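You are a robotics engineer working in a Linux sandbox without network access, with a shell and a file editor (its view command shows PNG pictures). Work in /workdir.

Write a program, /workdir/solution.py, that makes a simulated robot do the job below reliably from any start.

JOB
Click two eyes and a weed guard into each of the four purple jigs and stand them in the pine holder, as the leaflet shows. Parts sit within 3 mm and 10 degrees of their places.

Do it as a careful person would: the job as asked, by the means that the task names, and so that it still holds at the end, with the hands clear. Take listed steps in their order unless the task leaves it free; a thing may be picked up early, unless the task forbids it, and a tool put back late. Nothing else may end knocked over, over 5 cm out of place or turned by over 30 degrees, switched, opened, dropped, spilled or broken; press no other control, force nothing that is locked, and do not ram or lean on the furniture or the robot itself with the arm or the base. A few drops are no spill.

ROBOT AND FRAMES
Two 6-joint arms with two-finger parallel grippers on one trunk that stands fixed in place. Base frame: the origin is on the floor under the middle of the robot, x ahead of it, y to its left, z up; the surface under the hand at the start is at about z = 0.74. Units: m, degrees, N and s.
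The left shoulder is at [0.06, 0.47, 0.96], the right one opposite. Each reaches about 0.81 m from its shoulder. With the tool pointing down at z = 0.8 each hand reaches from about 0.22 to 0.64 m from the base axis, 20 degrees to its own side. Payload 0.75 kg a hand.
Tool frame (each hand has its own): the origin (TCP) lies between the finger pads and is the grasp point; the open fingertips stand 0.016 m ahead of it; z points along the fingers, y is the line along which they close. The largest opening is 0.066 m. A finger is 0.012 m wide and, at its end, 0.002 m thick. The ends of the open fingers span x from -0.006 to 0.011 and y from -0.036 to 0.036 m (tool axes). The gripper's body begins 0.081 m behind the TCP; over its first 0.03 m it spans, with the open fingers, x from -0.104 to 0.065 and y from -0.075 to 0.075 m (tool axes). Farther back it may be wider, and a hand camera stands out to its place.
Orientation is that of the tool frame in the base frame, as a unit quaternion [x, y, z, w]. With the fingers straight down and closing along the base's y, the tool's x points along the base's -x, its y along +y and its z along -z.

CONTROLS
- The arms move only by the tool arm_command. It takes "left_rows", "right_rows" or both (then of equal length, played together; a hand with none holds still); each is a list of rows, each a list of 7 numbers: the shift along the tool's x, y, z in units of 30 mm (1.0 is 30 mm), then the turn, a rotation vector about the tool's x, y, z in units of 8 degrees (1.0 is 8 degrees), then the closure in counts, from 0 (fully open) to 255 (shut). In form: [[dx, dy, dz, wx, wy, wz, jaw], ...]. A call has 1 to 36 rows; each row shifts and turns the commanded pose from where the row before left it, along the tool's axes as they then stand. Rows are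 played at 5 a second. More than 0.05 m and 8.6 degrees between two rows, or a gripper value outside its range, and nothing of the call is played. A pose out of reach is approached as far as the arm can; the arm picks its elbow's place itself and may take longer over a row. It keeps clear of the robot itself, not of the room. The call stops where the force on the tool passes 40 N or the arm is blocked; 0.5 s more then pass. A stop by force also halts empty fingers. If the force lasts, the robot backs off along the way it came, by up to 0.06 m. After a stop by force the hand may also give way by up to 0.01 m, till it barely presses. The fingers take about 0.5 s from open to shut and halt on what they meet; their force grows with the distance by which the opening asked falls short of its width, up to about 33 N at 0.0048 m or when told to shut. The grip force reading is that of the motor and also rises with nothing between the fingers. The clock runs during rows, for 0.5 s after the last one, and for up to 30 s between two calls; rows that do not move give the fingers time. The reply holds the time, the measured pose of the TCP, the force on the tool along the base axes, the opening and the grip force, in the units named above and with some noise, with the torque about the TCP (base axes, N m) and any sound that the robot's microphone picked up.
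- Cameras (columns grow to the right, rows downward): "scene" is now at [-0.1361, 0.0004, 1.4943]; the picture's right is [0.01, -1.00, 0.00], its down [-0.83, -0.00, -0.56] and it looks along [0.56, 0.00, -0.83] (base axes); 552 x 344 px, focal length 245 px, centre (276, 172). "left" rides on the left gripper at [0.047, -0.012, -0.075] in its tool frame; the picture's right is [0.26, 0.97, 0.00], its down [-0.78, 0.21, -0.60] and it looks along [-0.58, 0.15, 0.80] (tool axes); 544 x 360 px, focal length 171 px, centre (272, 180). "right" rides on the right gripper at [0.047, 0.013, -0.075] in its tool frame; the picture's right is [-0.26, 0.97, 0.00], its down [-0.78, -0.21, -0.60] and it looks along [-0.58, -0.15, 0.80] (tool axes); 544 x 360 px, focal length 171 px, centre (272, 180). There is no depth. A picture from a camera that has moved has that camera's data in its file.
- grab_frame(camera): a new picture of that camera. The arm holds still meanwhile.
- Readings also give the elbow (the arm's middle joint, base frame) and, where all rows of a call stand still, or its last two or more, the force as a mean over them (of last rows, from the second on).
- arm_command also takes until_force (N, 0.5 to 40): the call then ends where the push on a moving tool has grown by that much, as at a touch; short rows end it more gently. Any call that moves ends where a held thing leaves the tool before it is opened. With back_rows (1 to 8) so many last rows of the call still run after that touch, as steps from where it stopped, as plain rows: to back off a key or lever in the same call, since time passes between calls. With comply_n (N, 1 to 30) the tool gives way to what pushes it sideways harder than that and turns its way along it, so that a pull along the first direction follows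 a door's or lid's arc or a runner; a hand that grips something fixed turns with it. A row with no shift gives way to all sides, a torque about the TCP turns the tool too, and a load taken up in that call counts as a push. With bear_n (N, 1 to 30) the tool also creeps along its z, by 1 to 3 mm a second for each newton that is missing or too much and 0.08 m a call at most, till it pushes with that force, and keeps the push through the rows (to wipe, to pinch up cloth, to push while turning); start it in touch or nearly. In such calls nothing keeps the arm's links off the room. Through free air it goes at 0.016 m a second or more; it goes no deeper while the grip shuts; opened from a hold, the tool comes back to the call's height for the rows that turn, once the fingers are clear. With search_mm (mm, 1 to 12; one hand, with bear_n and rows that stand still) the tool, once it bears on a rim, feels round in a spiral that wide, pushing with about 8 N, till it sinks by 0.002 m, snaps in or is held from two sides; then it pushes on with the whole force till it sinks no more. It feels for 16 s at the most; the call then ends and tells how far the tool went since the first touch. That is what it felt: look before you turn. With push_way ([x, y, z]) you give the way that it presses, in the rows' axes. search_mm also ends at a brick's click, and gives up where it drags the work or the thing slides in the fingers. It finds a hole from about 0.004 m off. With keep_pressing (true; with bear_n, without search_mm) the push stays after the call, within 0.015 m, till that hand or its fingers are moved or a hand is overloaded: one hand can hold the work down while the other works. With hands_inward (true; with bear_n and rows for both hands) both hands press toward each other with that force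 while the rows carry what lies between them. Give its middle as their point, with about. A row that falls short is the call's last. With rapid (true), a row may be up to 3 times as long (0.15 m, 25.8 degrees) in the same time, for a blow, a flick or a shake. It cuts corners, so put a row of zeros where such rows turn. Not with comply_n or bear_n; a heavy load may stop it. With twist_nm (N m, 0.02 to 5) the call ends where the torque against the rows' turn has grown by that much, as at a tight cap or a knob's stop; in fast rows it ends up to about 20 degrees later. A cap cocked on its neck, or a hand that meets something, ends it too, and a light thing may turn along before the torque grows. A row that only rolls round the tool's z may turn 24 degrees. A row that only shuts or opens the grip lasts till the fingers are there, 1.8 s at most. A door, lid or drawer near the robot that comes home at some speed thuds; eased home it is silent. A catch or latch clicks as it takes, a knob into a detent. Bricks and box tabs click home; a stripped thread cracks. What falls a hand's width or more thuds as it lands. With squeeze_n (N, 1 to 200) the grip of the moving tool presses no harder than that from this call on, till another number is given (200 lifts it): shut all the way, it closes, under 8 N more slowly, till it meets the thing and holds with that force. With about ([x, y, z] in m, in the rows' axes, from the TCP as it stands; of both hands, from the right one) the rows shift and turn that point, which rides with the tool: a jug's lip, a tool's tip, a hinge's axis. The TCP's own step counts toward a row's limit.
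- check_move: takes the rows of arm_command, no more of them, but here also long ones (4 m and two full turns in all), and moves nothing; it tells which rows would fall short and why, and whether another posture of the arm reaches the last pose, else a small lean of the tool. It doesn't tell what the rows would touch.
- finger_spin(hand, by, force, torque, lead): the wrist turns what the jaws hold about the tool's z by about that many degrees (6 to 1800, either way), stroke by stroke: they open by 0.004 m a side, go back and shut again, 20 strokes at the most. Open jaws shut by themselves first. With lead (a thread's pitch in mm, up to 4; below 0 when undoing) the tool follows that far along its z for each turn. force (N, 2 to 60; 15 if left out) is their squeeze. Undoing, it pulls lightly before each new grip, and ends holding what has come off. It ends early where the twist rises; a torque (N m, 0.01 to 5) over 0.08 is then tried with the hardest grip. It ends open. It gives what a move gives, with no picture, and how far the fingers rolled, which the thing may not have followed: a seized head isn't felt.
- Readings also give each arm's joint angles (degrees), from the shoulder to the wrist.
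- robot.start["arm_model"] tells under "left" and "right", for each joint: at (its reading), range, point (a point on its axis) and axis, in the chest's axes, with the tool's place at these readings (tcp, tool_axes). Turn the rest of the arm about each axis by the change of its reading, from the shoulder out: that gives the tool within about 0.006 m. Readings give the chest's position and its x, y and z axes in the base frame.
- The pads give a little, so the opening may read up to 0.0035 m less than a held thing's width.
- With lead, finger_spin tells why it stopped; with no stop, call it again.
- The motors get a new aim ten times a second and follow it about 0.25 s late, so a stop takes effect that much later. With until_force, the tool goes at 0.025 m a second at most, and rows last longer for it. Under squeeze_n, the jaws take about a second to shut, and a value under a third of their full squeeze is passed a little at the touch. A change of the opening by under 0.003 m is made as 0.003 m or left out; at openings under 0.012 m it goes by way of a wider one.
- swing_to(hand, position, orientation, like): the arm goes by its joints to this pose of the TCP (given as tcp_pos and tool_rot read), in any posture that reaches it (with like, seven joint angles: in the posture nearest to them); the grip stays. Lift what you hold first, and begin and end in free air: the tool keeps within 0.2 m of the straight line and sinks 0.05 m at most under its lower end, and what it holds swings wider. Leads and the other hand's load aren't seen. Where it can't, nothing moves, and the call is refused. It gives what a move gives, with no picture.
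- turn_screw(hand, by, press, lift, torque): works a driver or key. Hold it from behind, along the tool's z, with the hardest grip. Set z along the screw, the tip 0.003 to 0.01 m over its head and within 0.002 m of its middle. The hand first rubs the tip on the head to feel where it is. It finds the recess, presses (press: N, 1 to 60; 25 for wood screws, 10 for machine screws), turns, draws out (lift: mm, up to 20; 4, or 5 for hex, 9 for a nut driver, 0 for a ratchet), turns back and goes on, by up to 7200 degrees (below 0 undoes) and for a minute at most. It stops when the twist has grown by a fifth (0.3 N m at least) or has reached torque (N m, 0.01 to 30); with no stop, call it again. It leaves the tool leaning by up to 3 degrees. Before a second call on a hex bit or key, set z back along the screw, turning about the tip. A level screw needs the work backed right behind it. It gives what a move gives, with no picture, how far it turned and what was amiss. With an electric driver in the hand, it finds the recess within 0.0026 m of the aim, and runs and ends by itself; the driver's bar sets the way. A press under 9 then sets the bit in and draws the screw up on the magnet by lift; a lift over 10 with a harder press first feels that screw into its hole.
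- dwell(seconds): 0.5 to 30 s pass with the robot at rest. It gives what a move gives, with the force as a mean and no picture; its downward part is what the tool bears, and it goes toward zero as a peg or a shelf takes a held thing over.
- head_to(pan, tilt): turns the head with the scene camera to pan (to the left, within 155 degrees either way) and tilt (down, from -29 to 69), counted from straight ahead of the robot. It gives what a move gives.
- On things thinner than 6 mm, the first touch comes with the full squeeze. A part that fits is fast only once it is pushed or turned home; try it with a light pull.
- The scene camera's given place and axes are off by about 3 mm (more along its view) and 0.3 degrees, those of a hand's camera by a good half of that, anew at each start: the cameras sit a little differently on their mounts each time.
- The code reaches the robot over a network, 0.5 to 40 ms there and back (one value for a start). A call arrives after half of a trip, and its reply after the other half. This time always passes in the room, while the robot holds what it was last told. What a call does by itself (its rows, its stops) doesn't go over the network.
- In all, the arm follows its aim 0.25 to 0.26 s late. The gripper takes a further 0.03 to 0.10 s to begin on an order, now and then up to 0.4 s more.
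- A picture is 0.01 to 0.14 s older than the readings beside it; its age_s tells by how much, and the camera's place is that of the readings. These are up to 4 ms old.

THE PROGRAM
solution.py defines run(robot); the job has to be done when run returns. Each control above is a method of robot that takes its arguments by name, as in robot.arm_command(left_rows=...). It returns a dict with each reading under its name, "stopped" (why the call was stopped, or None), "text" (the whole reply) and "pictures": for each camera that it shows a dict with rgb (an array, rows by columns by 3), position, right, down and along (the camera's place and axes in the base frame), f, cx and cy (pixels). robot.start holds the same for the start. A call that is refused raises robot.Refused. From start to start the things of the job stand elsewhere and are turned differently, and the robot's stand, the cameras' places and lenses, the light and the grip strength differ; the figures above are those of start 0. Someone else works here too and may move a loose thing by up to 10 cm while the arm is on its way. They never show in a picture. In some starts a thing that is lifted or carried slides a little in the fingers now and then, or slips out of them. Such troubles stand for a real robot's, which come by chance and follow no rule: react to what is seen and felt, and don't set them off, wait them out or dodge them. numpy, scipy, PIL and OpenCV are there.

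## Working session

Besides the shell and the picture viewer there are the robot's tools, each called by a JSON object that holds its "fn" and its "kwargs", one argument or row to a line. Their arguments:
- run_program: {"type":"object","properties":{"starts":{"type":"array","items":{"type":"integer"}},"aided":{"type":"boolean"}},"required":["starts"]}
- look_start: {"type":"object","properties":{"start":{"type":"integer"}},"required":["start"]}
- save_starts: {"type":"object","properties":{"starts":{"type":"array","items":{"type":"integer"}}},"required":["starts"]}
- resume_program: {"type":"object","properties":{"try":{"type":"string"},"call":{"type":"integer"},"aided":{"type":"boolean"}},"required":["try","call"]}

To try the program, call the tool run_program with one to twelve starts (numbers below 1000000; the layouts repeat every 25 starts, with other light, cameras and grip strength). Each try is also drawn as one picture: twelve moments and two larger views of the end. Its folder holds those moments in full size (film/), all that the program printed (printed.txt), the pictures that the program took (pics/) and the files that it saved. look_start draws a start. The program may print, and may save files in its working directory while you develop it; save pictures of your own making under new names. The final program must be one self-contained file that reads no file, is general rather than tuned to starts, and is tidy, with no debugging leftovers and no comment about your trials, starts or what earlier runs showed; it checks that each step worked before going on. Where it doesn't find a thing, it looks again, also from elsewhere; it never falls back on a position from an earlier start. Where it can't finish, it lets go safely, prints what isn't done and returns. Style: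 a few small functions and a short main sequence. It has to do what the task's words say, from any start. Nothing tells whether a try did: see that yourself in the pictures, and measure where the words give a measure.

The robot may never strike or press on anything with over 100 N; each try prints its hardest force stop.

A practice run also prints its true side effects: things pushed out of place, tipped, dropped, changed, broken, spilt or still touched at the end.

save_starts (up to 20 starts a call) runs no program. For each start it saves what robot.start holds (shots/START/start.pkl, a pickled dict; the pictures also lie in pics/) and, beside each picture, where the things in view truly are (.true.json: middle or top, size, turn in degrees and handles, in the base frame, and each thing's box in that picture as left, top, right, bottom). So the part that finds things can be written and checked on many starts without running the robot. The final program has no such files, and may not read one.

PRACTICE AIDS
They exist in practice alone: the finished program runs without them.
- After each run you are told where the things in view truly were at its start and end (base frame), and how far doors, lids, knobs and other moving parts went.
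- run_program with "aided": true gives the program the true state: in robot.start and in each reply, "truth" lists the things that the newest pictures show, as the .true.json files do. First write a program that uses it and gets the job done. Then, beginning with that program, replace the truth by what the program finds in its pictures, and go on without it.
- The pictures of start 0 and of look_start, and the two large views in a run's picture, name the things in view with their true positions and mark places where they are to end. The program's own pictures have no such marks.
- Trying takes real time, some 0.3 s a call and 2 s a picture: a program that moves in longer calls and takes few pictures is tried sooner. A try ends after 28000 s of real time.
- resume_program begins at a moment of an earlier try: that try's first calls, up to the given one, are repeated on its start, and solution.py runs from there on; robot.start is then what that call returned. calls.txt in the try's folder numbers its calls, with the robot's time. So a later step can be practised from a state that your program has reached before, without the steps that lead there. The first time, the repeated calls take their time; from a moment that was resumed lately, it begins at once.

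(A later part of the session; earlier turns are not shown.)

```bash
cd /workdir; cat src/g_skills.py
```

```text
# ---------------------------------------------------------------- grips and sight

Grip = namedtuple("Grip", "name pose opening width")
STAND_OFF, HOVER = 70, 45


def grasp(point, way, camera_side, depth):
    """The tool pose that points along way and has point between its pads, depth past the TCP."""
    return pose(np.multiply(point, MM)) @ facing(way, camera_side) @ shift(-PAD_X, 0, -depth)


def head_grip(free, lean=0, swing=0):
    """By the top and bottom of the head, from the side that leaves this eye's cheek free."""
    T = spin(X, lean) @ spin(Z, swing) @ grasp([0, 0, 0], SEATS[free][:3, 2], -X, 7.5 + abs(lean) / 10)
    return Grip(free, T, 38 - abs(lean) / 4, 22.3 + abs(lean) / 20)


def guard_grip(frame, around, lean, depth=11):
    """Across a guard, leaning from its axis toward the camera's side."""
    return Grip("guard", frame @ spin(Z, around) @ shift(z=19) @ spin(Y, lean) @ grasp([0, 0, 0], -Z, X, depth), 18, 4.5)


def rim_grip(around, lean=0, depth=FINGERTIP - 1.3):
    """By an eye's rim, leaning from the side of its dome toward the camera's side."""
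    return Grip("rim", spin(Z, around) @ shift(z=1.5) @ spin(Y, lean) @ grasp([0, 0, 0], -Z, X, depth), 20, 11.5)


def neck_grip(roll, lean=14, depth=9, opening=22):
    """Across the neck, from below if not rolled about it, leaning toward the hook."""
    T = shift(27, 0, -2.9) @ spin(X, roll) @ spin(Y, -lean) @ grasp([0, 0, 0], Z, -X, depth)
    return Grip("neck", T, opening, 7)


def cheek_grip(fitted, lean, side):
    """By both cheeks or their eyes, from above and leaning toward the nose."""
    left, right = (14.7 if eye in fitted else 9.4 for eye in EYES)
    T = spin(Y, -lean) @ grasp([0, (left - right) / 2, 0], -Z, side * X, 11)
    return Grip("cheeks", T, left + right + 12, left + right - 0.5)


def clear_of(grip, obstacles):
    """How far the open hand stays from balls in the jig's frame on its way to a grip."""
    tools = np.array([grip.pose @ shift(z=-back) for back in (0, 15, 30, 50)])
    return distance(balls(tools, hand_balls(grip.opening)), obstacles)


def clearance(a, b):
    """How far the two hands stay apart when they hold a jig in these grips."""
    return min(clear_of(one, balls(other.pose, hand_balls(other.width))) for one, other in ((a, b), (b, a)))


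GUARD_GRIPS = [grip for around in range(0, 360, 10) for lean in range(-45, 121, 5)
                  for grip in [guard_grip(SEATS["guard"], around, lean)]
                  if clear_of(grip, balls(pose(), JIG_BALLS[2:])) > 0.001]


class Load:
    """A thing in a hand: its pose in the tool's frame, and how often work with it was begun in vain."""

    def __init__(self, name, grip, in_hand, width, fitted):
        self.name, self.grip, self.pose, self.width, self.fitted = name, grip, in_hand, width, fitted
        self.attempts = 0

    @property
    def shape(self):
        return shape_of(self.name, self.fitted)

    @property
    def balls(self):
        if self.name == "jig":
            return DONE_BALLS if "guard" in self.fitted else JIG_BALLS
        return GUARD_BALLS if self.name == "guard" else np.array([[0, 0, 0, 7]])

    def inspect(self, view):
        """Follow the thing in the fingers; it may have slid."""
        doubt = {"jig": (2, 4), "eye": ([1.5, 0.3, 0.1], 2), "guard": ([1.5, 0.3, 0.8], 1)}[self.name]
        seen = view.track(self.shape, self.pose, *doubt)
        if seen.score < (0.45 if self.name == "eye" else 0.62):
            wider = view.regain(self.shape, self.pose, np.array([PAD_X, 0, 10]) * MM)
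            note("regain", seen.score, wider.score, np.round(off(self.pose, wider.pose), 1)) if wider.score > seen.score + 0.1 else 0
            seen = unless_better(seen, [wider])
        if seen.score > max(0.4, view.score(self.shape, self.pose) + 0.04):
            self.pose = seen.pose


class Target:
    """A thing that one hand watches and moves toward; its pose is as that arm reckons."""

    def __init__(self, arm, shape, guesses):
        self.arm, self.shape, arm.engaged = arm, shape, True
        self.find(guesses)

    def look(self):
        view, load = self.arm.look(), self.arm.load
        if load:
            load.inspect(view)
            view.screens += [view.silhouette(part) for part in placed(load.pose, load.shape, "screen")]
        self.view, self.seen_from = view, self.arm.tool
        return view

    def find(self, guesses, least_score=0.45):
        seen = self.look().search(self.shape, [inv(self.arm.tool) @ guess for guess in guesses])
        if seen.score < least_score:
            raise Trouble("a thing is not where it was expected")
        self.anchor(seen)

    def anchor(self, seen):
        self.pose, self.best_score = self.arm.tool @ seen.pose, seen.score
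        self.axes = self.pose[:3, :3]

    def update(self):
        """Look again. Close views tell little of the thing's turn, so the clearest is trusted for that."""
        mm, degrees = off(self.seen_from, self.arm.tool)
        last, prior = inv(self.arm.tool) @ [self.pose, pose(self.pose[:3, 3], self.axes)]
        seen = self.look().track(self.shape, last, 0.8 + 0.08 * mm + 0.1 * degrees, 1, prior=prior)
        self.pose = self.arm.tool @ seen.pose
        if seen.score > self.best_score:
            self.anchor(seen)
        elif seen.score < 0.85 * self.best_score:
            wider = self.view.track(self.shape, seen.pose, 20, 6, WIDE)
            if wider.score > max(0.45, seen.score + 0.1):
                self.anchor(wider)
            elif seen.score < 0.4:
                self.find([self.pose], 0.7)

    @property
    def in_hand(self):
        return self.arm.load.pose if self.arm.load else pose()

    def error(self, goal):
        """Where the hand, or its load if it has one, is from a pose in the thing's frame."""
        return gap(pose(), inv(self.pose @ goal) @ self.arm.tool @ self.in_hand)

    def align(self, goal, within):
        """Bring the hand, or its load, to a pose in the thing's frame; z matters least."""
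        arm, stalls = self.arm, 0
        for k in range(6):
            wanted, before = self.pose @ goal @ inv(self.in_hand), arm.tool
            if norm(self.error(goal)[3:]) < rad(1 + k / 2):
                wanted = pose((self.pose @ goal)[:3, 3], (before @ self.in_hand)[:3, :3]) @ inv(self.in_hand)
            arm.settle(wanted, max(within, 0.8), 2)
            stalls += off(arm.tool, wanted)[0] > max(1.5, 0.75 * off(before, wanted)[0])
            self.update()
            error = self.error(goal)
            mm = norm(error[:3] * [1, 1, 0.5]) / MM
            note("align", (error[:3] / MM).round(1), np.degrees(error[3:]).round(1), stalls)
            if stalls == 3 or mm < within and norm(error[3:]) < rad(1.5 + within + k / 2):
                break
        if mm > 1.5 + 2 * within:
            raise Trouble("the hand does not get to its mark")


def nearby(T, arm):
    """Guesses around a pose: nearer to the hand's camera and farther, and turned as it sees them."""
    way = unit(T[:3, 3] - (arm.tool @ arm.mount)[:3, 3])
    return [step(T, np.r_[way * mm * MM, way * rad(degrees)]) for mm in (0, -14, 14) for degrees in (0, -7, 7)]


def any_turns(rig, count):
    return Rotation.from_quat(rig.dice.normal(size=(count, 4))).as_matrix()


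def cheapest(costs, check):
    """The index of the lowest finite cost that passes the check."""
    for index in np.argsort(costs)[:500]:
        if np.isfinite(costs[index]) and check(index):
            return index
    raise OutOfReach("no posture reaches there")


# ---------------------------------------------------------------- picking up

def go_over(rig, arm, tools, costs):
    """Travel to a stand-off for the handiest of several tool poses; returns its index."""
    near, far = arm.joints(tools), arm.joints(tools @ shift(z=-STAND_OFF))

    def free(i):
        return min(rig.room(arm.body(far[i], arm.load)), rig.room(balls(tools[i], GRIPPER))) > 0.005

    best = cheapest(costs + strain(near) + strain(far), free)
    rig.travel(arm, far[best])
    return best


def go_look(rig, arm, place, away=100, unlike=None):
    """Bring the hand's camera over a place, if asked from another side than a line of sight."""
    tools = pose(place, any_turns(rig, 20000)) @ shift(-18, 0, STAND_OFF - away)
    sights = unit(place - (tools @ shift(z=-STAND_OFF) @ arm.mount)[:, :3, 3])
    costs = 3 * (1 + sights[:, 2])
    if unlike is not None:
        costs += 6 * np.maximum(rad(45) - np.arccos(sights @ unlike), 0)
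    go_over(rig, arm, tools, costs)


def go_over_grips(rig, arm, thing, options):
    """The same for pairs of a grip on a thing and a cost; opens the fingers and returns the grip."""
    grips, costs = zip(*options)
    tools = thing @ np.array([grip.pose for grip in grips])
    grip = grips[go_over(rig, arm, tools, costs + 2 * (1 + tools[:, 2, 2]) + np.abs(tools[:, 2, 1]))]
    arm.grip(grip.opening)
    return grip


def close_on(target, grip, name, fitted=None):
    """Close in on a thing along the fingers and grip it."""
    arm = target.arm
    for back in (40, 14):
        target.align(grip.pose @ shift(z=-back), back / 7)
    target.align(grip.pose, 0.8)
    in_hand = inv(arm.tool) @ target.pose
    arm.grip(0)
    arm.observe(0.005)
    note("width", arm.opening)
    if abs(arm.opening - grip.width) > 2:
        let_go(arm, grip.opening)
        raise Missed(f"the grip on the {name} failed")
    centred = shift(y=-(in_hand @ grip.pose @ shift(PAD_X, 0, 10))[1, 3] / MM) @ in_hand
    arm.load = Load(name, grip, centred, arm.opening, fitted)


def let_go(arm, opening, back=STAND_OFF):
    arm.load, arm.engaged = None, True
    arm.grip(opening)
    arm.observe(0.01)
    arm.move(arm.tool @ shift(z=-20), pace=8)
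    arm.move(arm.tool @ shift(z=20 - back))
    arm.engaged = False


def lift(arm):
    arm.move(shift(z=12) @ arm.tool, pace=4)
    arm.move(shift(z=50) @ arm.tool)
    arm.engaged = False
    arm.load.inspect(arm.look())


def off_the_table(thing, shape, options):
    """Those grips on a lying thing that keep the fingertips off the table, if need be a little raised."""
    ground = apply(thing, np.vstack([part.cloud for part in shape]))[:, 2].min()
    for grip, cost in options:
        tips = np.vstack([(FINGER[1:3] + [0, grip.opening / 2, 0]) * [1, side, 1] for side in (1, -1)])
        short = max(ground - apply(thing @ grip.pose, tips * MM)[:, 2].min(), 0) / MM
        if short < 3:
            yield grip._replace(pose=inv(thing) @ shift(z=short) @ thing @ grip.pose), cost + short / 2


def any_heading(attitudes):
    return [spin(Z, yaw) @ T for T in attitudes for yaw in range(0, 360, 15)]


def pick_up(rig, arm, place, name, resting, options, fitted=None):
    """Find a loose thing that rests near a place in one of these attitudes, and grip it."""
    go_look(rig, arm, place)
    target = Target(arm, LOOSE_EYE if name == "eye" else shape_of(name, fitted), pose(place) @ resting)
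    grip = go_over_grips(rig, arm, target.pose, off_the_table(target.pose, target.shape, options))
    target.find(nearby(target.pose, arm))
    close_on(target, grip, name, fitted)


def handier(rig, place, favourite):
    """The arm for a place on the table: the favourite if it is not too far; by turns after failures."""
    near, far = (norm((place - arm.shoulder)[:2]) for arm in (favourite, rig.other(favourite)))
    swap = rig.searches % 2 == 1 and max(near, far) < 0.72
    return favourite if (near < max(0.69, far)) != swap else rig.other(favourite)


def jig_grips(fitted, by_head):
    """Grips on a loose jig with their costs; those from which the work goes on best are cheapest."""
    options = [(head_grip(eye, lean, swing), abs(lean) / 15 + abs(swing) / 30 + 5 * (not by_head))
               for eye in EYES for lean in range(-15, 16, 5) for swing in range(-30, 31, 10)]
    options += [(cheek_grip(fitted, lean, side), 5 * (not by_head)) for lean in range(-20, 41, 10) for side in (1, -1)]
    options += [(neck_grip(roll, lean, 12, 17), 5 * by_head) for roll in range(0, 360, 10) for lean in range(-10, 41, 10)]
    if "guard" not in fitted:
        return options
    return [(grip, 0) for grip in GUARD_GRIPS] + [
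        (grip, cost + 2) for grip, cost in options if clear_of(grip, balls(SEATS["guard"], GUARD_BALLS)) > 0]


def fetch_jig(rig):
    """Lift the jig that was left lying, or else the nearest new one."""
    rig.survey()
    fitted, near, others = rig.dropped or Dropped(set(), np.array([0, 0.3, 0.76]), [])
    places = [place for place in rig.lying if all(norm(place - other) > 0.012 for other in others)]
    if not places:
        rig.dropped = None
        raise Trouble("a jig is not to be seen")
    if not rig.dropped and not rig.strays:
        rig.tidy_scene = rig.scene
    place = min(places, key=lambda place: norm(place - near))
    arm = handier(rig, place, rig.left)
    put_away(rig, arm)
    rig.searches += 1
    resting = any_heading(spin(X, [0, 45, -45, 90, -90, 135, -135] if rig.dropped else [90, -90]))
    pick_up(rig, arm, place, "jig", resting, jig_grips(fitted, arm is rig.left), fitted)
    rig.dropped, rig.searches = None, 0
    lift(arm)


def watch_spot(rig, arm, spot):
    return Target(arm, placed(inv(spot), board_shape(rig.stock)), nearby(rig.board @ spot, arm))


def fetch_part(rig, arm, name):
    """Lift the next eye or guard out of the parts board."""
    key = min(rig.stock[name])
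    spot = SPOTS[name][key]
    if name == "guard":
        options = [(guard_grip(pose(), 180 + yaw, lean), abs(yaw) / 200 + lean / 60)
                   for yaw in range(-45, 46, 15) for lean in (20, 30, 45)]
    else:
        options = [(rim_grip(yaw, lean), (yaw == 0) + abs(lean) / 7) for yaw in (0, 180) for lean in (0, -10, 10)]
    grip = go_over_grips(rig, arm, rig.board @ spot, options)
    try:
        close_on(watch_spot(rig, arm, spot), grip, name)
    except Missed:
        rig.stock[name].remove(key)
        rig.lose(name, None, (rig.board @ spot)[:3, 3])
        raise
    rig.stock[name].remove(key)
    lift(arm)


def fetch_stray(rig, arm, name, place):
    """Lift an eye or guard that lies loose, with the hand as nearly along its stem as can be."""
    if name == "guard":
        resting, grip = any_heading([spin(Y, 90) @ shift(z=-21)]), partial(guard_grip, pose())
    else:
        resting, grip = [spin(Y, 180), *any_heading(spin(Y, [15, 49, 90]))], rim_grip
    options = [(grip(around, lean, 13), abs(lean) / (8 if arm is rig.right else 80))
               for around in range(0, 360, 10) for lean in range(-180, 180, 5)]
    rig.searches += 1
    pick_up(rig, arm, place, name, resting, options)
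    rig.strays.pop(0)
    arm.load.attempts, rig.searches = 2, 0
    lift(arm)


# ---------------------------------------------------------------- putting a stem into a hole

TRIES = np.array([[0, 0], [1.3, 0], [-1.3, 0], [0, 1.2], [0, -1.2], [0, 0], [2.6, 0], [-2.6, 0], [0, 0],
                  [-1.5, -1.2], [1.5, 1.2], [1.5, -1.2], [-1.5, 1.2], [0, 2.4], [0, -2.4], [0, 0]])
SIGHT_BIAS = (-0.3, 0)
SURELY_IN = {"eye": 0.6, "guard": 1.6, "board": 2.2}


class Stroke:
    """A straight move of a held part along its stem, from a known height over its seat."""

    def __init__(self, arm, height, seat):
        self.arm, self.height, self.seat = arm, height, seat
        self.start = arm.tool @ arm.load.pose
        self.way = -self.start[:3, 2]
        self.first = self.apart()

    def apart(self):
        return (self.seat() - self.arm.measured @ self.arm.load.pose)[:3, 3] @ self.way / MM

    def press(self, beyond, twist=(0, 0, 0)):
        """Aim so far beyond the seat; returns how far from it the part still is."""
        aim = step(self.start, np.r_[self.way * (self.height + beyond) * MM, twist])
        self.arm.move(aim @ inv(self.arm.load.pose), pace=2, pressing=True)
        left = self.height + self.apart() - self.first
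        note("push", self.height + beyond, left, norm(self.arm.rig.readings[self.arm.name + "_ft_force"]), self.arm.rig.heard)
        return left

    def undo(self):
        self.arm.move(self.start @ shift(z=2) @ inv(self.arm.load.pose), pace=4)


def feel_for_hole(target, goal, seat, surely_in, size=1.0):
    """Touch down lightly around goal, a pose of the held part; yields the strokes on which it sinks in."""
    arm = target.arm
    toward_camera = facing(Z, (inv(arm.load.pose) @ arm.mount)[:3, 3])
    for x, y in TRIES * size + SIGHT_BIAS:
        target.align(goal @ toward_camera @ shift(x, y, STEM + 3) @ inv(toward_camera), 0.7 * size)
        stroke, arm.rig.heard = Stroke(arm, target.error(goal)[2] / MM, seat), ""
        stroke.press(-1)
        left = stroke.press(5)
        if left < surely_in or arm.rig.has_clicked:
            yield stroke
        else:
            stroke.undo()
            surely_in = max(surely_in, min(left, STEM + 1) - 3.5)
        for hand in arm.rig.arms:
            hand.observe(0.01)


def put_back(rig, arm):
    """Set the held eye or guard into a free hole of the board."""
    part = arm.load
    part.attempts += 1
    if -part.pose[2, 2] < np.cos(rad(35 if part.name == "eye" else 65)):
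        raise OutOfReach(f"the {part.name} is held too much aslant")
    key = max(set(range(len(SPOTS[part.name]))) - rig.stock[part.name])
    spot = SPOTS[part.name][key]
    turns = spin(Z, np.arange(0, 360, 15))
    tools = rig.board @ spot @ turns @ inv(part.pose)
    along_rail = np.abs(tools[:, :3, 1] @ rig.board[:3, 1])
    goal = turns[go_over(rig, arm, tools, 3 * (1 + tools[:, 2, 2]) + along_rail)]
    target = watch_spot(rig, arm, spot)
    target.align(shift(z=25) @ goal, 3)
    for _ in feel_for_hole(target, goal, pose, SURELY_IN["board"], 0.7):
        arm.relax()
        rig.stock[part.name].add(key)
        return let_go(arm, part.width + 8)
    raise Trouble(f"the {part.name} does not go back into the board")


def lay_down(rig, arm):
    """Lay the load on a bare patch of the table, where and how it is easiest to pick up again."""
    load, count = arm.load, 200000
    home = (arm if load.name == "jig" else rig.right).shoulder
    patches = GRID[(rig.bare > 0.03) & (np.abs(GRID[..., 0] - rig.holder[0, 3] - 0.01) < 0.14)]
    patches = patches[norm(patches - arm.shoulder[:2], axis=1) < 0.71]
    if len(patches) == 0:
        raise Trouble("there is no bare patch on the table")
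    poses = pose(np.insert(rig.dice.choice(patches, count), 2, TABLE, 1), any_turns(rig, count))
    hand, held = balls(poses @ inv(load.pose), GRIPPER), balls(poses, load.balls)
    resting = (TABLE + held[..., 3] - held[..., 2]).max(1)
    fall = np.maximum((rig.floor(hand) + 0.006 + hand[..., 3] - hand[..., 2]).max(1) - resting, 0)
    poses[:, 2, 3] += resting + fall
    homeward = (home - poses[:, :3, 3]) * [1, 1, 0]
    costs = (600 * fall + 100 * (resting + held[..., 2].mean(1) - TABLE) - 30 * np.minimum(rig.bare_around(held).min(1), 0.08)
             + 150 * np.maximum(norm(homeward, axis=1) - 0.5, 0))
    if load.name != "jig":
        costs -= 2 * (poses[:, :3, 2] * (unit(homeward) + 5 * Z * (load.name == "eye"))).sum(1)
    best = go_over(rig, arm, poses @ inv(load.pose), costs)
    note("lay", (poses[best, :3, 3] / MM).round(), poses[best, :3, 2].round(2) * 100, fall[best] / MM)
    arm.engaged = True
    arm.move(shift(z=-5) @ poses[best] @ inv(load.pose), pace=4, pressing=True)
    arm.relax()
    rig.lose(load.name, load.fitted, poses[best, :3, 3])
    let_go(arm, load.grip.opening)


def put_away(rig, arm):
    """Free a hand of its eye or guard, if it has one."""
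    if arm.load:
        try:
            put_back(rig, arm)
        except OutOfReach:
            lay_down(rig, arm)


# ---------------------------------------------------------------- work with both hands

def meet(rig, worker, goal):
    """Present the held jig so that the other hand can come to goal, a tool pose on the jig."""
    holder, count = rig.other(worker), 30000
    jig = holder.load
    jig.attempts += 1
    middle = np.array([rig.holder[0, 3], 0, 0.86])
    places = middle + rig.dice.uniform([-0.09, -0.12, 0], [0.04, 0.12, 0.14], (count, 3))
    poses = pose(places, any_turns(rig, count))
    tools = {holder: poses @ inv(jig.pose), worker: poses @ goal}
    near = {arm: arm.joints(T) for arm, T in tools.items()}
    far = {arm: arm.joints(T @ shift(z=-STAND_OFF)) for arm, T in tools.items()}
    looks_up = (tools[worker] @ worker.mount)[:, 2, 2]
    costs = (sum(strain(near[arm]) + strain(far[arm]) + 0.1 * norm(near[arm] - arm.q, axis=1) for arm in tools)
             + 3 * np.maximum(looks_up + 0.5, 0) + norm((places - middle) * [9, 3, 6], axis=1)
             + 6 * np.maximum(rad(65) - near[worker][:, 2], 0))

    def free(i):
        return all(rig.room(arm.body(np.array([near[arm][i], far[arm][i]]), arm.load)) > 0.03 for arm in tools)

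    best = cheapest(costs, free)
    rig.travel(holder, near[holder][best])
    jig.inspect(holder.look())
    rig.travel(worker, far[worker][best], together=True)
    shape = jig.shape + placed(inv(jig.pose), fingers(holder.opening), "screen")
    return Target(worker, shape, nearby(holder.tool @ jig.pose, worker))


def take_over(rig, taker, grip):
    """The other hand passes the jig to this one."""
    giver = rig.other(taker)
    put_away(rig, taker)
    taker.grip(grip.opening)
    close_on(meet(rig, taker, grip.pose), grip, "jig", giver.load.fitted)
    let_go(giver, giver.load.grip.opening)
    taker.observe(0.01)
    taker.engaged = False
    taker.load.inspect(taker.look())


def press_home(rig, stroke):
    """Push harder until the part clicks. The hand with the jig gives way and turns, so the part turns along."""
    arm, holder = stroke.arm, rig.other(stroke.arm)
    relative, twist = inv(holder.measured) @ arm.measured, np.zeros(3)
    for beyond in range(9, 72, 4):
        if rig.has_clicked or holder.has_slid or norm(rig.readings[arm.name + "_ft_force"]) > 35:
            break
        stroke.press(beyond, twist)
        twist += 0.8 * gap(arm.measured, holder.measured @ relative)[3:]
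    if not rig.has_clicked:
        stroke.undo()
    return rig.has_clicked


def evidence(view, jig_pose, fitted, place):
    """How much better a view of a jig agrees with a part being in its place than with none."""
    return view.score(jig_shape({*fitted, place}), jig_pose) - view.score(jig_shape({*fitted} - {place}), jig_pose)


def leave_fitted(rig, arm, target, place, goal):
    """Let go of a part that has clicked in at goal, and see that it stays."""
    holder, part = rig.other(arm), arm.load
    for hand in (arm, holder):
        hand.relax()
    target.pose = arm.tool @ part.pose @ inv(goal)
    let_go(arm, part.width + 6, 45)
    holder.observe(0.01)
    view, jig = arm.look(), holder.load
    seen = view.track(jig_shape({*jig.fitted, place}), inv(arm.tool) @ target.pose, 5, 5, (10, 8, 6, 4, 3, 2, 2))
    note("fitted", seen.score, evidence(view, seen.pose, jig.fitted, place), rig.heard)
    if not rig.has_clicked or evidence(view, seen.pose, jig.fitted, place) < -0.02:
        rig.lose(part.name, None, holder.tool[:3, 3])
        raise Trouble(f"the {place} has come out again")
    jig.fitted.add(place)
    jig.attempts = 0


def fit(rig, arm, place):
    """Click the part in this hand into the jig in the other hand."""
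    holder, seat = rig.other(arm), SEATS[place]
    if place == "guard":
        seat = seat @ spin(Z, -155 * np.sign(inv(holder.load.pose)[1, 3]))
    goal = seat @ inv(facing(Z, (inv(arm.load.pose) @ arm.mount)[:3, 3]))
    target = meet(rig, arm, goal @ inv(arm.load.pose))
    for height in (40, 20):
        if holder.has_slid or arm.has_slid:
            raise Trouble("a thing has slid in the fingers")
        target.align(goal @ shift(z=height), height / 10)
    strokes = feel_for_hole(target, goal, lambda: holder.measured @ holder.load.pose @ seat, SURELY_IN[arm.load.name])
    for stroke in islice(strokes, 2):
        if press_home(rig, stroke):
            return leave_fitted(rig, arm, target, place, goal)
        holder.load.inspect(holder.look())
        if holder.has_slid or arm.has_slid:
            break
    raise Trouble(f"the {place} does not click in")


# ---------------------------------------------------------------- standing a jig in the holder

def plan_berth(rig, arm, berth, earlier):
    """The cost of the handiest grip with which this arm fills a berth after earlier ones, and that grip."""
    grips, place = np.array([grip.pose for grip in GUARD_GRIPS]), rig.holder @ BERTHS[berth]
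    tools, outward = place @ grips, unit((place[:3, 3] - arm.shoulder) * [1, 1, 0])
    postures = arm.joints(np.stack([tools, shift(z=HOVER) @ tools, tools @ shift(z=-STAND_OFF)], 1))
    at_worst = arm.joints(step(place, np.r_[0.008 * outward, rad(4) * np.cross(Z, outward)]) @ grips)
    head_hidden = np.clip(grips[:, :3, 0] @ SEATS["guard"][:3, 2] + 0.3, 0, 0.4)
    low_view = np.clip(0.5 + (tools @ arm.mount)[:, 2, 2], 0, 1)
    costs = (strain(postures).mean(1) + 10 * np.maximum(at_worst[:, 1] - rad(63), 0) + head_hidden
             + 0.3 * (1 + tools[:, 2, 2]) + 0.7 * low_view + rig.dice.uniform(0, 0.1, len(tools)))
    neighbours = [balls(rig.holder @ BERTHS[k], DONE_BALLS) for k in earlier]
    best = cheapest(costs, lambda i: rig.room(arm.body(postures[i], None), *neighbours) > 0.008)
    return costs[best], GUARD_GRIPS[best]


def plan_standing(rig):
    """The grip, the arm and the berth for the next jig, such that the later ones get in as well."""
    free = set(range(len(BERTHS))) - set(rig.standing)

    @cache
    def fill(berth, earlier):
        options = [(100, None, None)]
        for arm in rig.arms:
            with suppress(Trouble):
                options.append((*plan_berth(rig, arm, berth, earlier), arm))
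        return min(options, key=lambda option: option[0])

    order = min(permutations(free), key=lambda order: sum(
        fill(berth, frozenset(order[:k]))[0] ** 2 * (1 + 0.1 * k) for k, berth in enumerate(order)))
    _, grip, arm = fill(order[0], frozenset())
    if grip is None:
        raise Trouble("no free pocket is within reach")
    return grip, arm, order[0]


def watch_berth(rig, arm, berth, jig):
    shape = HOLDER + [part for k in rig.standing for part in placed(BERTHS[k], jig, "screen")]
    return Target(arm, placed(inv(BERTHS[berth]), shape), nearby(rig.holder @ BERTHS[berth], arm))


def check_berth(rig, berth):
    """Fix head and shank of a jig from two sides. One that does not sit right counts as loose again."""
    arm, shape, place = rig.standing[berth], jig_shape(SEATS), rig.holder @ BERTHS[berth]
    marks = np.array([[0, 0, 0], [54, 0, -3]]) * MM
    across, pull, sight, scores = 0.02 * np.eye(3), 0, None, []
    for _ in range(2):
        go_look(rig, arm, apply(place, marks).mean(0), unlike=sight)
        target = watch_berth(rig, arm, berth, shape)
        wanted = inv(arm.tool) @ target.pose
        seen = target.view.track(shape, wanted, 3, 6)
        if seen.score < 0.65:
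            seen = target.view.regain(shape, wanted, wanted[:3, 3])
        found = apply(inv(wanted) @ seen.pose, marks)
        rays = unit(found - (inv(wanted) @ arm.mount)[:3, 3])
        blind = np.eye(3) - rays[:, :, None] * rays[:, None]
        across, pull = across + blind, pull + blind @ (found - marks)[..., None]
        sight = place[:3, :3] @ unit(rays.sum(0))
        scores.append(seen.score)
        note("view", seen.score, target.best_score, [round(100 * evidence(target.view, seen.pose, SEATS, p)) for p in SEATS])
    note("stands", (solve(across, pull)[..., 0] / MM).round(1).ravel())
    errors = np.maximum(solve(across, pull)[..., 0], [-np.inf, -np.inf, 0]) * [[1, 1, 1], [0, 1, 1]]
    rig.unchecked.remove(berth)
    arm.engaged = False
    if min(scores) < 0.45 or norm(errors, axis=1).max() > 3.5 * MM:
        del rig.standing[berth]
        rig.dropped = Dropped(set(SEATS), place[:3, 3], [])
        raise Trouble("the jig does not stand right")


def stand(rig, arm, berth):
    """Set the held jig into a berth."""
    jig, place = arm.load, rig.holder @ BERTHS[berth]
    jig.attempts += 1
    rig.travel(arm, arm.joints(shift(z=HOVER) @ place @ inv(jig.pose)))
    target = watch_berth(rig, arm, berth, jig.shape)
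    target.align(shift(z=24), 3)
    target.align(shift(z=9), 0.7)
    arm.move(target.pose @ shift(z=-1.5) @ inv(jig.pose), pace=2)
    target.update()
    note("down", (target.error(pose())[:3] / MM).round(1))
    rig.plan, rig.standing[berth] = None, arm
    rig.unchecked.add(berth)
    let_go(arm, jig.grip.opening, HOVER + 5)
```

```bash
cd /workdir; cat src/z_main.py; cat tail.py; cat lg.py; cat stray.py; cat sm.py
```

```text
# ---------------------------------------------------------------- the job

MOST_STEPS, MOST_TROUBLES, MOST_ATTEMPTS = 200, 30, 5
SEARCH_ORDER = 0, 0, 1, -1, 0, 2


def pass_toward(rig, arm, grip):
    """Pass the jig to the other hand, as the next step to this arm having it in this grip."""
    giver = rig.jig_hand
    jig = giver.load
    between = sorted((neck_grip(roll) for roll in (35, -35, 0)), key=lambda neck: -clearance(neck, jig.grip))
    if "guard" in jig.fitted:
        between.append(guard_grip(SEATS["guard"], -np.copysign(155, inv(jig.pose)[1, 3]), 20))
    between += [head_grip(eye) for eye in EYES]
    for count in (1, 3) if giver is arm else (0, 2):
        for way in permutations(between, count):
            chain = [jig.grip, *way, grip]
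            if min(map(clearance, chain, chain[1:])) > 0.0025:
                return take_over(rig, rig.other(giver), chain[1])
    lay_down(rig, giver)


def retrieve(rig):
    """Take the next step toward a part that is astray being back in the board."""
    name, near = rig.strays[0]
    rig.survey()
    places = new_specks(rig.tidy_scene, rig.scene, near) + [np.r_[near[:2], TABLE + 0.015]]
    place = places[SEARCH_ORDER[rig.searches // 2 % len(SEARCH_ORDER)] % len(places)]
    arm = handier(rig, place, rig.right)
    note("stray", name, np.round(np.array(places) / MM)[:3, :2].tolist(), arm.name)
    if rig.searches >= 2 * len(SEARCH_ORDER):
        print("A dropped", name, "cannot be picked up")
        rig.strays, rig.searches = rig.strays[1:], 0
    elif arm is rig.jig_hand:
        free = min(set(EYES) - arm.load.fitted, default=EYES[0])
        pass_toward(rig, rig.other(arm), neck_grip(0) if arm is rig.left else head_grip(free))
    else:
        put_away(rig, arm)
        fetch_stray(rig, arm, name, place)
        put_away(rig, arm)


def assemble(rig, jig):
    """Take the next step toward the eyes and then the guard being in the jig."""
    missing = [place for place in SEATS if place not in jig.fitted]
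    place = jig.grip.name if jig.grip.name in missing else missing[0]
    name, sides = ("guard", EYES) if place == "guard" else ("eye", [place])
    part = rig.right.load
    if rig.jig_hand is not rig.left or jig.grip.name not in sides or rig.left.needs_new_grip:
        pass_toward(rig, rig.left, head_grip(sides[-1]))
    elif part is None and not rig.stock[name]:
        raise Stuck(f"no {name} is left")
    elif part is None:
        fetch_part(rig, rig.right, name)
    elif part.name != name or rig.right.needs_new_grip:
        put_away(rig, rig.right)
    else:
        fit(rig, rig.right, place)


def shelve(rig, hand):
    """Take the next step toward the finished jig standing in the holder."""
    grip, arm, berth = rig.plan = rig.plan or plan_standing(rig)
    if hand is arm and hand.load.grip is grip and not hand.needs_new_grip:
        stand(rig, arm, berth)
    else:
        pass_toward(rig, arm, grip)


def advance(rig):
    """Take the next step of the job; True when it is done."""
    hand = rig.jig_hand
    hopeless = [arm for arm in rig.arms if arm.load and arm.load.attempts >= MOST_ATTEMPTS]
    if hopeless:
        lay_down(rig, hopeless[0])
    elif rig.dropped:
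        fetch_jig(rig)
    elif rig.strays:
        retrieve(rig)
    elif hand and len(hand.load.fitted) < len(SEATS):
        assemble(rig, hand.load)
    elif hand:
        shelve(rig, hand)
    elif rig.unchecked:
        check_berth(rig, min(rig.unchecked))
    else:
        fetch_jig(rig)
    return len(rig.standing) == len(BERTHS) and not rig.unchecked


def clear_hands(rig):
    """Lay down what is still held and take the hands away."""
    for arm in rig.arms:
        if arm.load:
            lay_down(rig, arm)
        rig.park(arm)
    return True


def recover(rig):
    """Get the hands free after a step that failed, and look at the table anew."""
    rig.plan, rig.upset = None, False
    for arm in rig.arms:
        if arm.has_lost_load:
            note("LOST", arm.name, arm.load.name)
            rig.lose(arm.load.name, arm.load.fitted, arm.tool[:3, 3])
            rig.unchecked, arm.load = set(rig.standing), None
    for arm in rig.arms:
        if arm.engaged:
            arm.engaged = False
            arm.observe(0.02)
            try:
                arm.move(way_out(rig, arm), pace=8)
            except OutOfReach:
                arm.follow(through([arm.q, arm.in_the_open]))
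    rig.survey()


def way_out(rig, arm):
    """The tool pose that takes a hand away from its work: a jig goes up, a part back along its stem."""
    if arm is rig.jig_hand:
        return shift(z=HOVER) @ arm.tool
    if arm.load:
        return arm.tool @ arm.load.pose @ shift(z=HOVER) @ inv(arm.load.pose)
    return arm.tool @ shift(z=-50)


def persist(rig, next_step, most_troubles):
    """Take steps until one tells that all is done, recovering from those that fail."""
    for _ in range(MOST_STEPS):
        try:
            if rig.upset:
                recover(rig)
            if next_step(rig):
                return True
        except (Trouble, rig.robot.Refused) as trouble:
            print("A step failed:", trouble)
            rig.upset, most_troubles = True, most_troubles - 1
            if most_troubles == 0 or isinstance(trouble, Stuck):
                break
    return False


def run(robot):
    rig = Rig(robot)
    done = persist(rig, advance, MOST_TROUBLES)
    persist(rig, clear_hands, 4)
    if done:
        print("All four jigs stand in the holder with their eyes and guards.")
    else:
        print("Not done:", len(BERTHS) - len(rig.standing), "jigs are not finished and in the holder;",
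              len(rig.unchecked), "of those in it are not checked.")

# ======== development logging ========
import pickle as _pk, traceback as _tb
np.set_printoptions(linewidth=220,suppress=True,precision=1)
_LOG=[]; _CL={}; _ST=dict(n=0,depth=0,last=None,tag='',rig=None)
def note(*a): _LOG.append(dict(kind='note',n=_ST['n'],tag=_ST['tag'],text=' '.join('%.2f'%x if isinstance(x,float) else str(x) for x in a)))
def _pack(parts):
    out=[]
    for p in parts:
        k=hash(p.cloud.round(5).tobytes()); _CL.setdefault(k,p.cloud.astype(np.float32)); out.append((k,p.tint,p.role))
    return out
def _call(self,control,**kw):
    r=_call0(self,control,**kw); _ST['n']+=1; _ST['rig']=self
    e=dict(kind='call',n=_ST['n'],control=control,tag=_ST['tag'],r={k:v for k,v in r.items() if k not in('pictures','text')},extra=[x for x in r['text'].splitlines() if not x.startswith(('left','right','chest','time','head ','stops so far'))])
    if control=='grab_frame': _ST['last']=(_ST['n'],kw['camera']); e['pic']={k:v for k,v in r['pictures'][kw['camera']].items() if k!='rgb'}
    _LOG.append(e); return r
_call0=Rig.call; Rig.call=_call
def _wrapv(name):
    f=getattr(View,name)
    def g(self,parts,T,*a,**k):
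        _ST['depth']+=1
        try: s=f(self,parts,T,*a,**k)
        finally: _ST['depth']-=1
        if not _ST['depth']:
            rig=_ST['rig']; h=_ST['last'][1]
            _LOG.append(dict(kind=name,n=_ST['last'][0],hand=h,tag=_ST['tag'],mount=self.mount,screens=[(None,x[1].astype(np.float32),x[2],x[3]) for x in self.screens],parts=_pack(parts),T0=T,T=s.pose,score=s.score,args=a,kw=k,tool=getattr(rig,h).tool if h!='scene' else None,fn=_tb.extract_stack(limit=2)[0].name))
        return s
    setattr(View,name,g)
_wrapv('track'); _wrapv('search')
def _wrapf(name):
    f=globals()[name]
    def g(*a,**k):
        if name=='put_away' and not a[1].load: return
        old=_ST['tag']; _ST['tag']=name+':'+','.join(x if isinstance(x,str) else x.name for x in a if isinstance(x,(str,Arm))); n0=_ST['n']; note('begin')
        try: return f(*a,**k)
        except Exception as e: note('EXC',repr(e)); print('X',_ST['tag'],_ST['n'],str(e)[:40]); raise
        finally: _ST['tag']=old
    globals()[name]=g
for _n in ('fetch_jig','fetch_part','take_over','fit','stand','check_berth','fetch_stray','lay_down','put_away'):
    if _n in globals(): _wrapf(_n)
_run0=run
def run(robot):
    try: _run0(robot)
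    except Exception: print(_tb.format_exc()[-700:])
    finally: _pk.dump((_LOG,_CL),open('log.pkl','wb')); print('calls',_ST['n'])
from dev import *
import os
class Log:
    def __init__(s,run=''):
        if run and os.path.isdir('/workdir/runs/'+run): run='/workdir/runs/'+run
        s.dir=sorted(glob.glob('/workdir/runs/*%s*'%run if 'start' in run else '/workdir/runs/%s*'%run))[-1] if not os.path.isdir(run) else run
        s.log,s.cl=pickle.load(open(s.dir+'/log.pkl','rb'))
        s.calls={e['n']:e for e in s.log if e['kind']=='call'}
        s.looks=[e for e in s.log if e['kind'] in('track','search')]
        fs=[f for f in sorted(glob.glob(s.dir+'/pics/*.png'),key=lambda f:int(os.path.basename(f).split('_')[0]))]
        g=[e for e in s.calls.values() if e['control']=='grab_frame']
        s.files=dict(zip([e['n'] for e in g],fs[-len(g):])) if g else {}
    def rgb(s,n): return cv2.imread(s.files[n])[...,::-1]
    def parts(s,e): return [Part(s.cl[k].astype(float),t,r) for k,t,r in e['parts']]
    def view(s,e):
        v=View(dict(s.calls[e['n']]['pic'],rgb=s.rgb(e['n'])),e['mount']); v.screens=e['screens']; return v
    def ov(s,e,w=140,h=140,scale=2.5,full=False):
        v=s.view(e); return overlay(v,[(s.parts(e),e['T'])],None if full else around(v,e['T'],w,h),scale,'%d %s %.2f'%(e['n'],e['tag'][:16],e['score']),s.rgb(e['n']))
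    def show(s,a=0,b=1e9,only=None):
        for e in s.log:
            if not a<=e['n']<=b: continue
            if e['kind']=='note': print(e['n'],e['tag'],e['text'])
            elif e['kind']=='call':
                if e['extra'] not in ([],['taken']): print(e['n'],e['extra'])
            elif only is None or e['fn'] in only:
                d=gap(e['T0'] if e['kind']=='track' else e['T0'][0],e['T']); print(e['n'],' ',e['hand'][0],e['fn'][:4],'%.2f'%e['score'],(d[:3]*1e3).round(1),np.degrees(d[3:]).round().astype(int),(e['T'][:3,3]*1e3).round(1))
np.set_printoptions(linewidth=220,suppress=True,precision=1)
from lg import *
def things(e):
    t=e['r'].get('truth') or []
    return t['things'] if isinstance(t,dict) else t
if __name__=='__main__':
  for r in sys.argv[1:]:
    l=Log(r); first=None; seen=[]; board=None; out=[]
    for n,e in l.calls.items():
        if n>2200: break
        T=things(e)
        for t in T:
            if 'guard board' in t['name'] and board is None: board=pose(t['centre'])@spin(Z,t['yaw'])
        for t in T:
            c=np.array(t['centre'])
            if t['name'] in('stem eye','long weed guard') and (c[2]<.7615 or (t['name']=='stem eye' and .7655<c[2]<.7702)) and not any(norm(c-s)<.01 for s in seen):
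                seen.append(c); out.append('%d %s %s %s tilt%s'%(n,e['tag'],t['name'][-5:],c*1e3,t.get('tilt')))
    print(r,'|'.join(out[:6]))
# compact per-step summary of a run
from lg import *
def summary(run,only=None):
    l=Log(run); seg=[]
    for e in l.log:
        if e['kind']=='note' and e['text']=='begin': seg.append(dict(tag=e['tag'],n=e['n'],al=0,notes=[],sc=[],push=[],ins=[]))
        elif not seg: continue
        elif e['kind']=='note':
            t=e['text']
            if t.startswith('align'): seg[-1]['al']+=1; seg[-1]['last']=t[6:]; seg[-1]['p']=0
            elif t.startswith(('way','width')): pass
            elif t.startswith('push'):
                w=t.split(); 
                if not seg[-1].get('p'): seg[-1]['push'].append('')
                seg[-1]['p']=1; seg[-1]['push'][-1]='d%.0f l%.1f f%.0f%s'%(float(w[1]),float(w[2]),float(w[3]),'*' if 'snap' in t else '')
            else: seg[-1]['notes'].append(t[:90])
        elif e['kind']=='call':
            x=[y for y in e['extra'] if y!='taken' and y!='heard: snap' and 'so far' not in y]
            if x: seg[-1]['notes'].append(('%d:%s'%(e['n'],x))[:110])
        elif e['fn']=='inspect': seg[-1]['ins'].append(e['score'])
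        else: seg[-1]['sc'].append(e['score'])
    for s in seg:
        if only is None or only(s): print(s['n'],s['tag'],'al%d'%s['al'],'sc%.2f'%min(s['sc'] or [9]),'in%.2f'%min(s['ins'] or [9]),'|'.join(s['push']),' '.join(s['notes']))
    return l
if __name__=='__main__':
    for r in sys.argv[1:]: print(r); summary(r)
```

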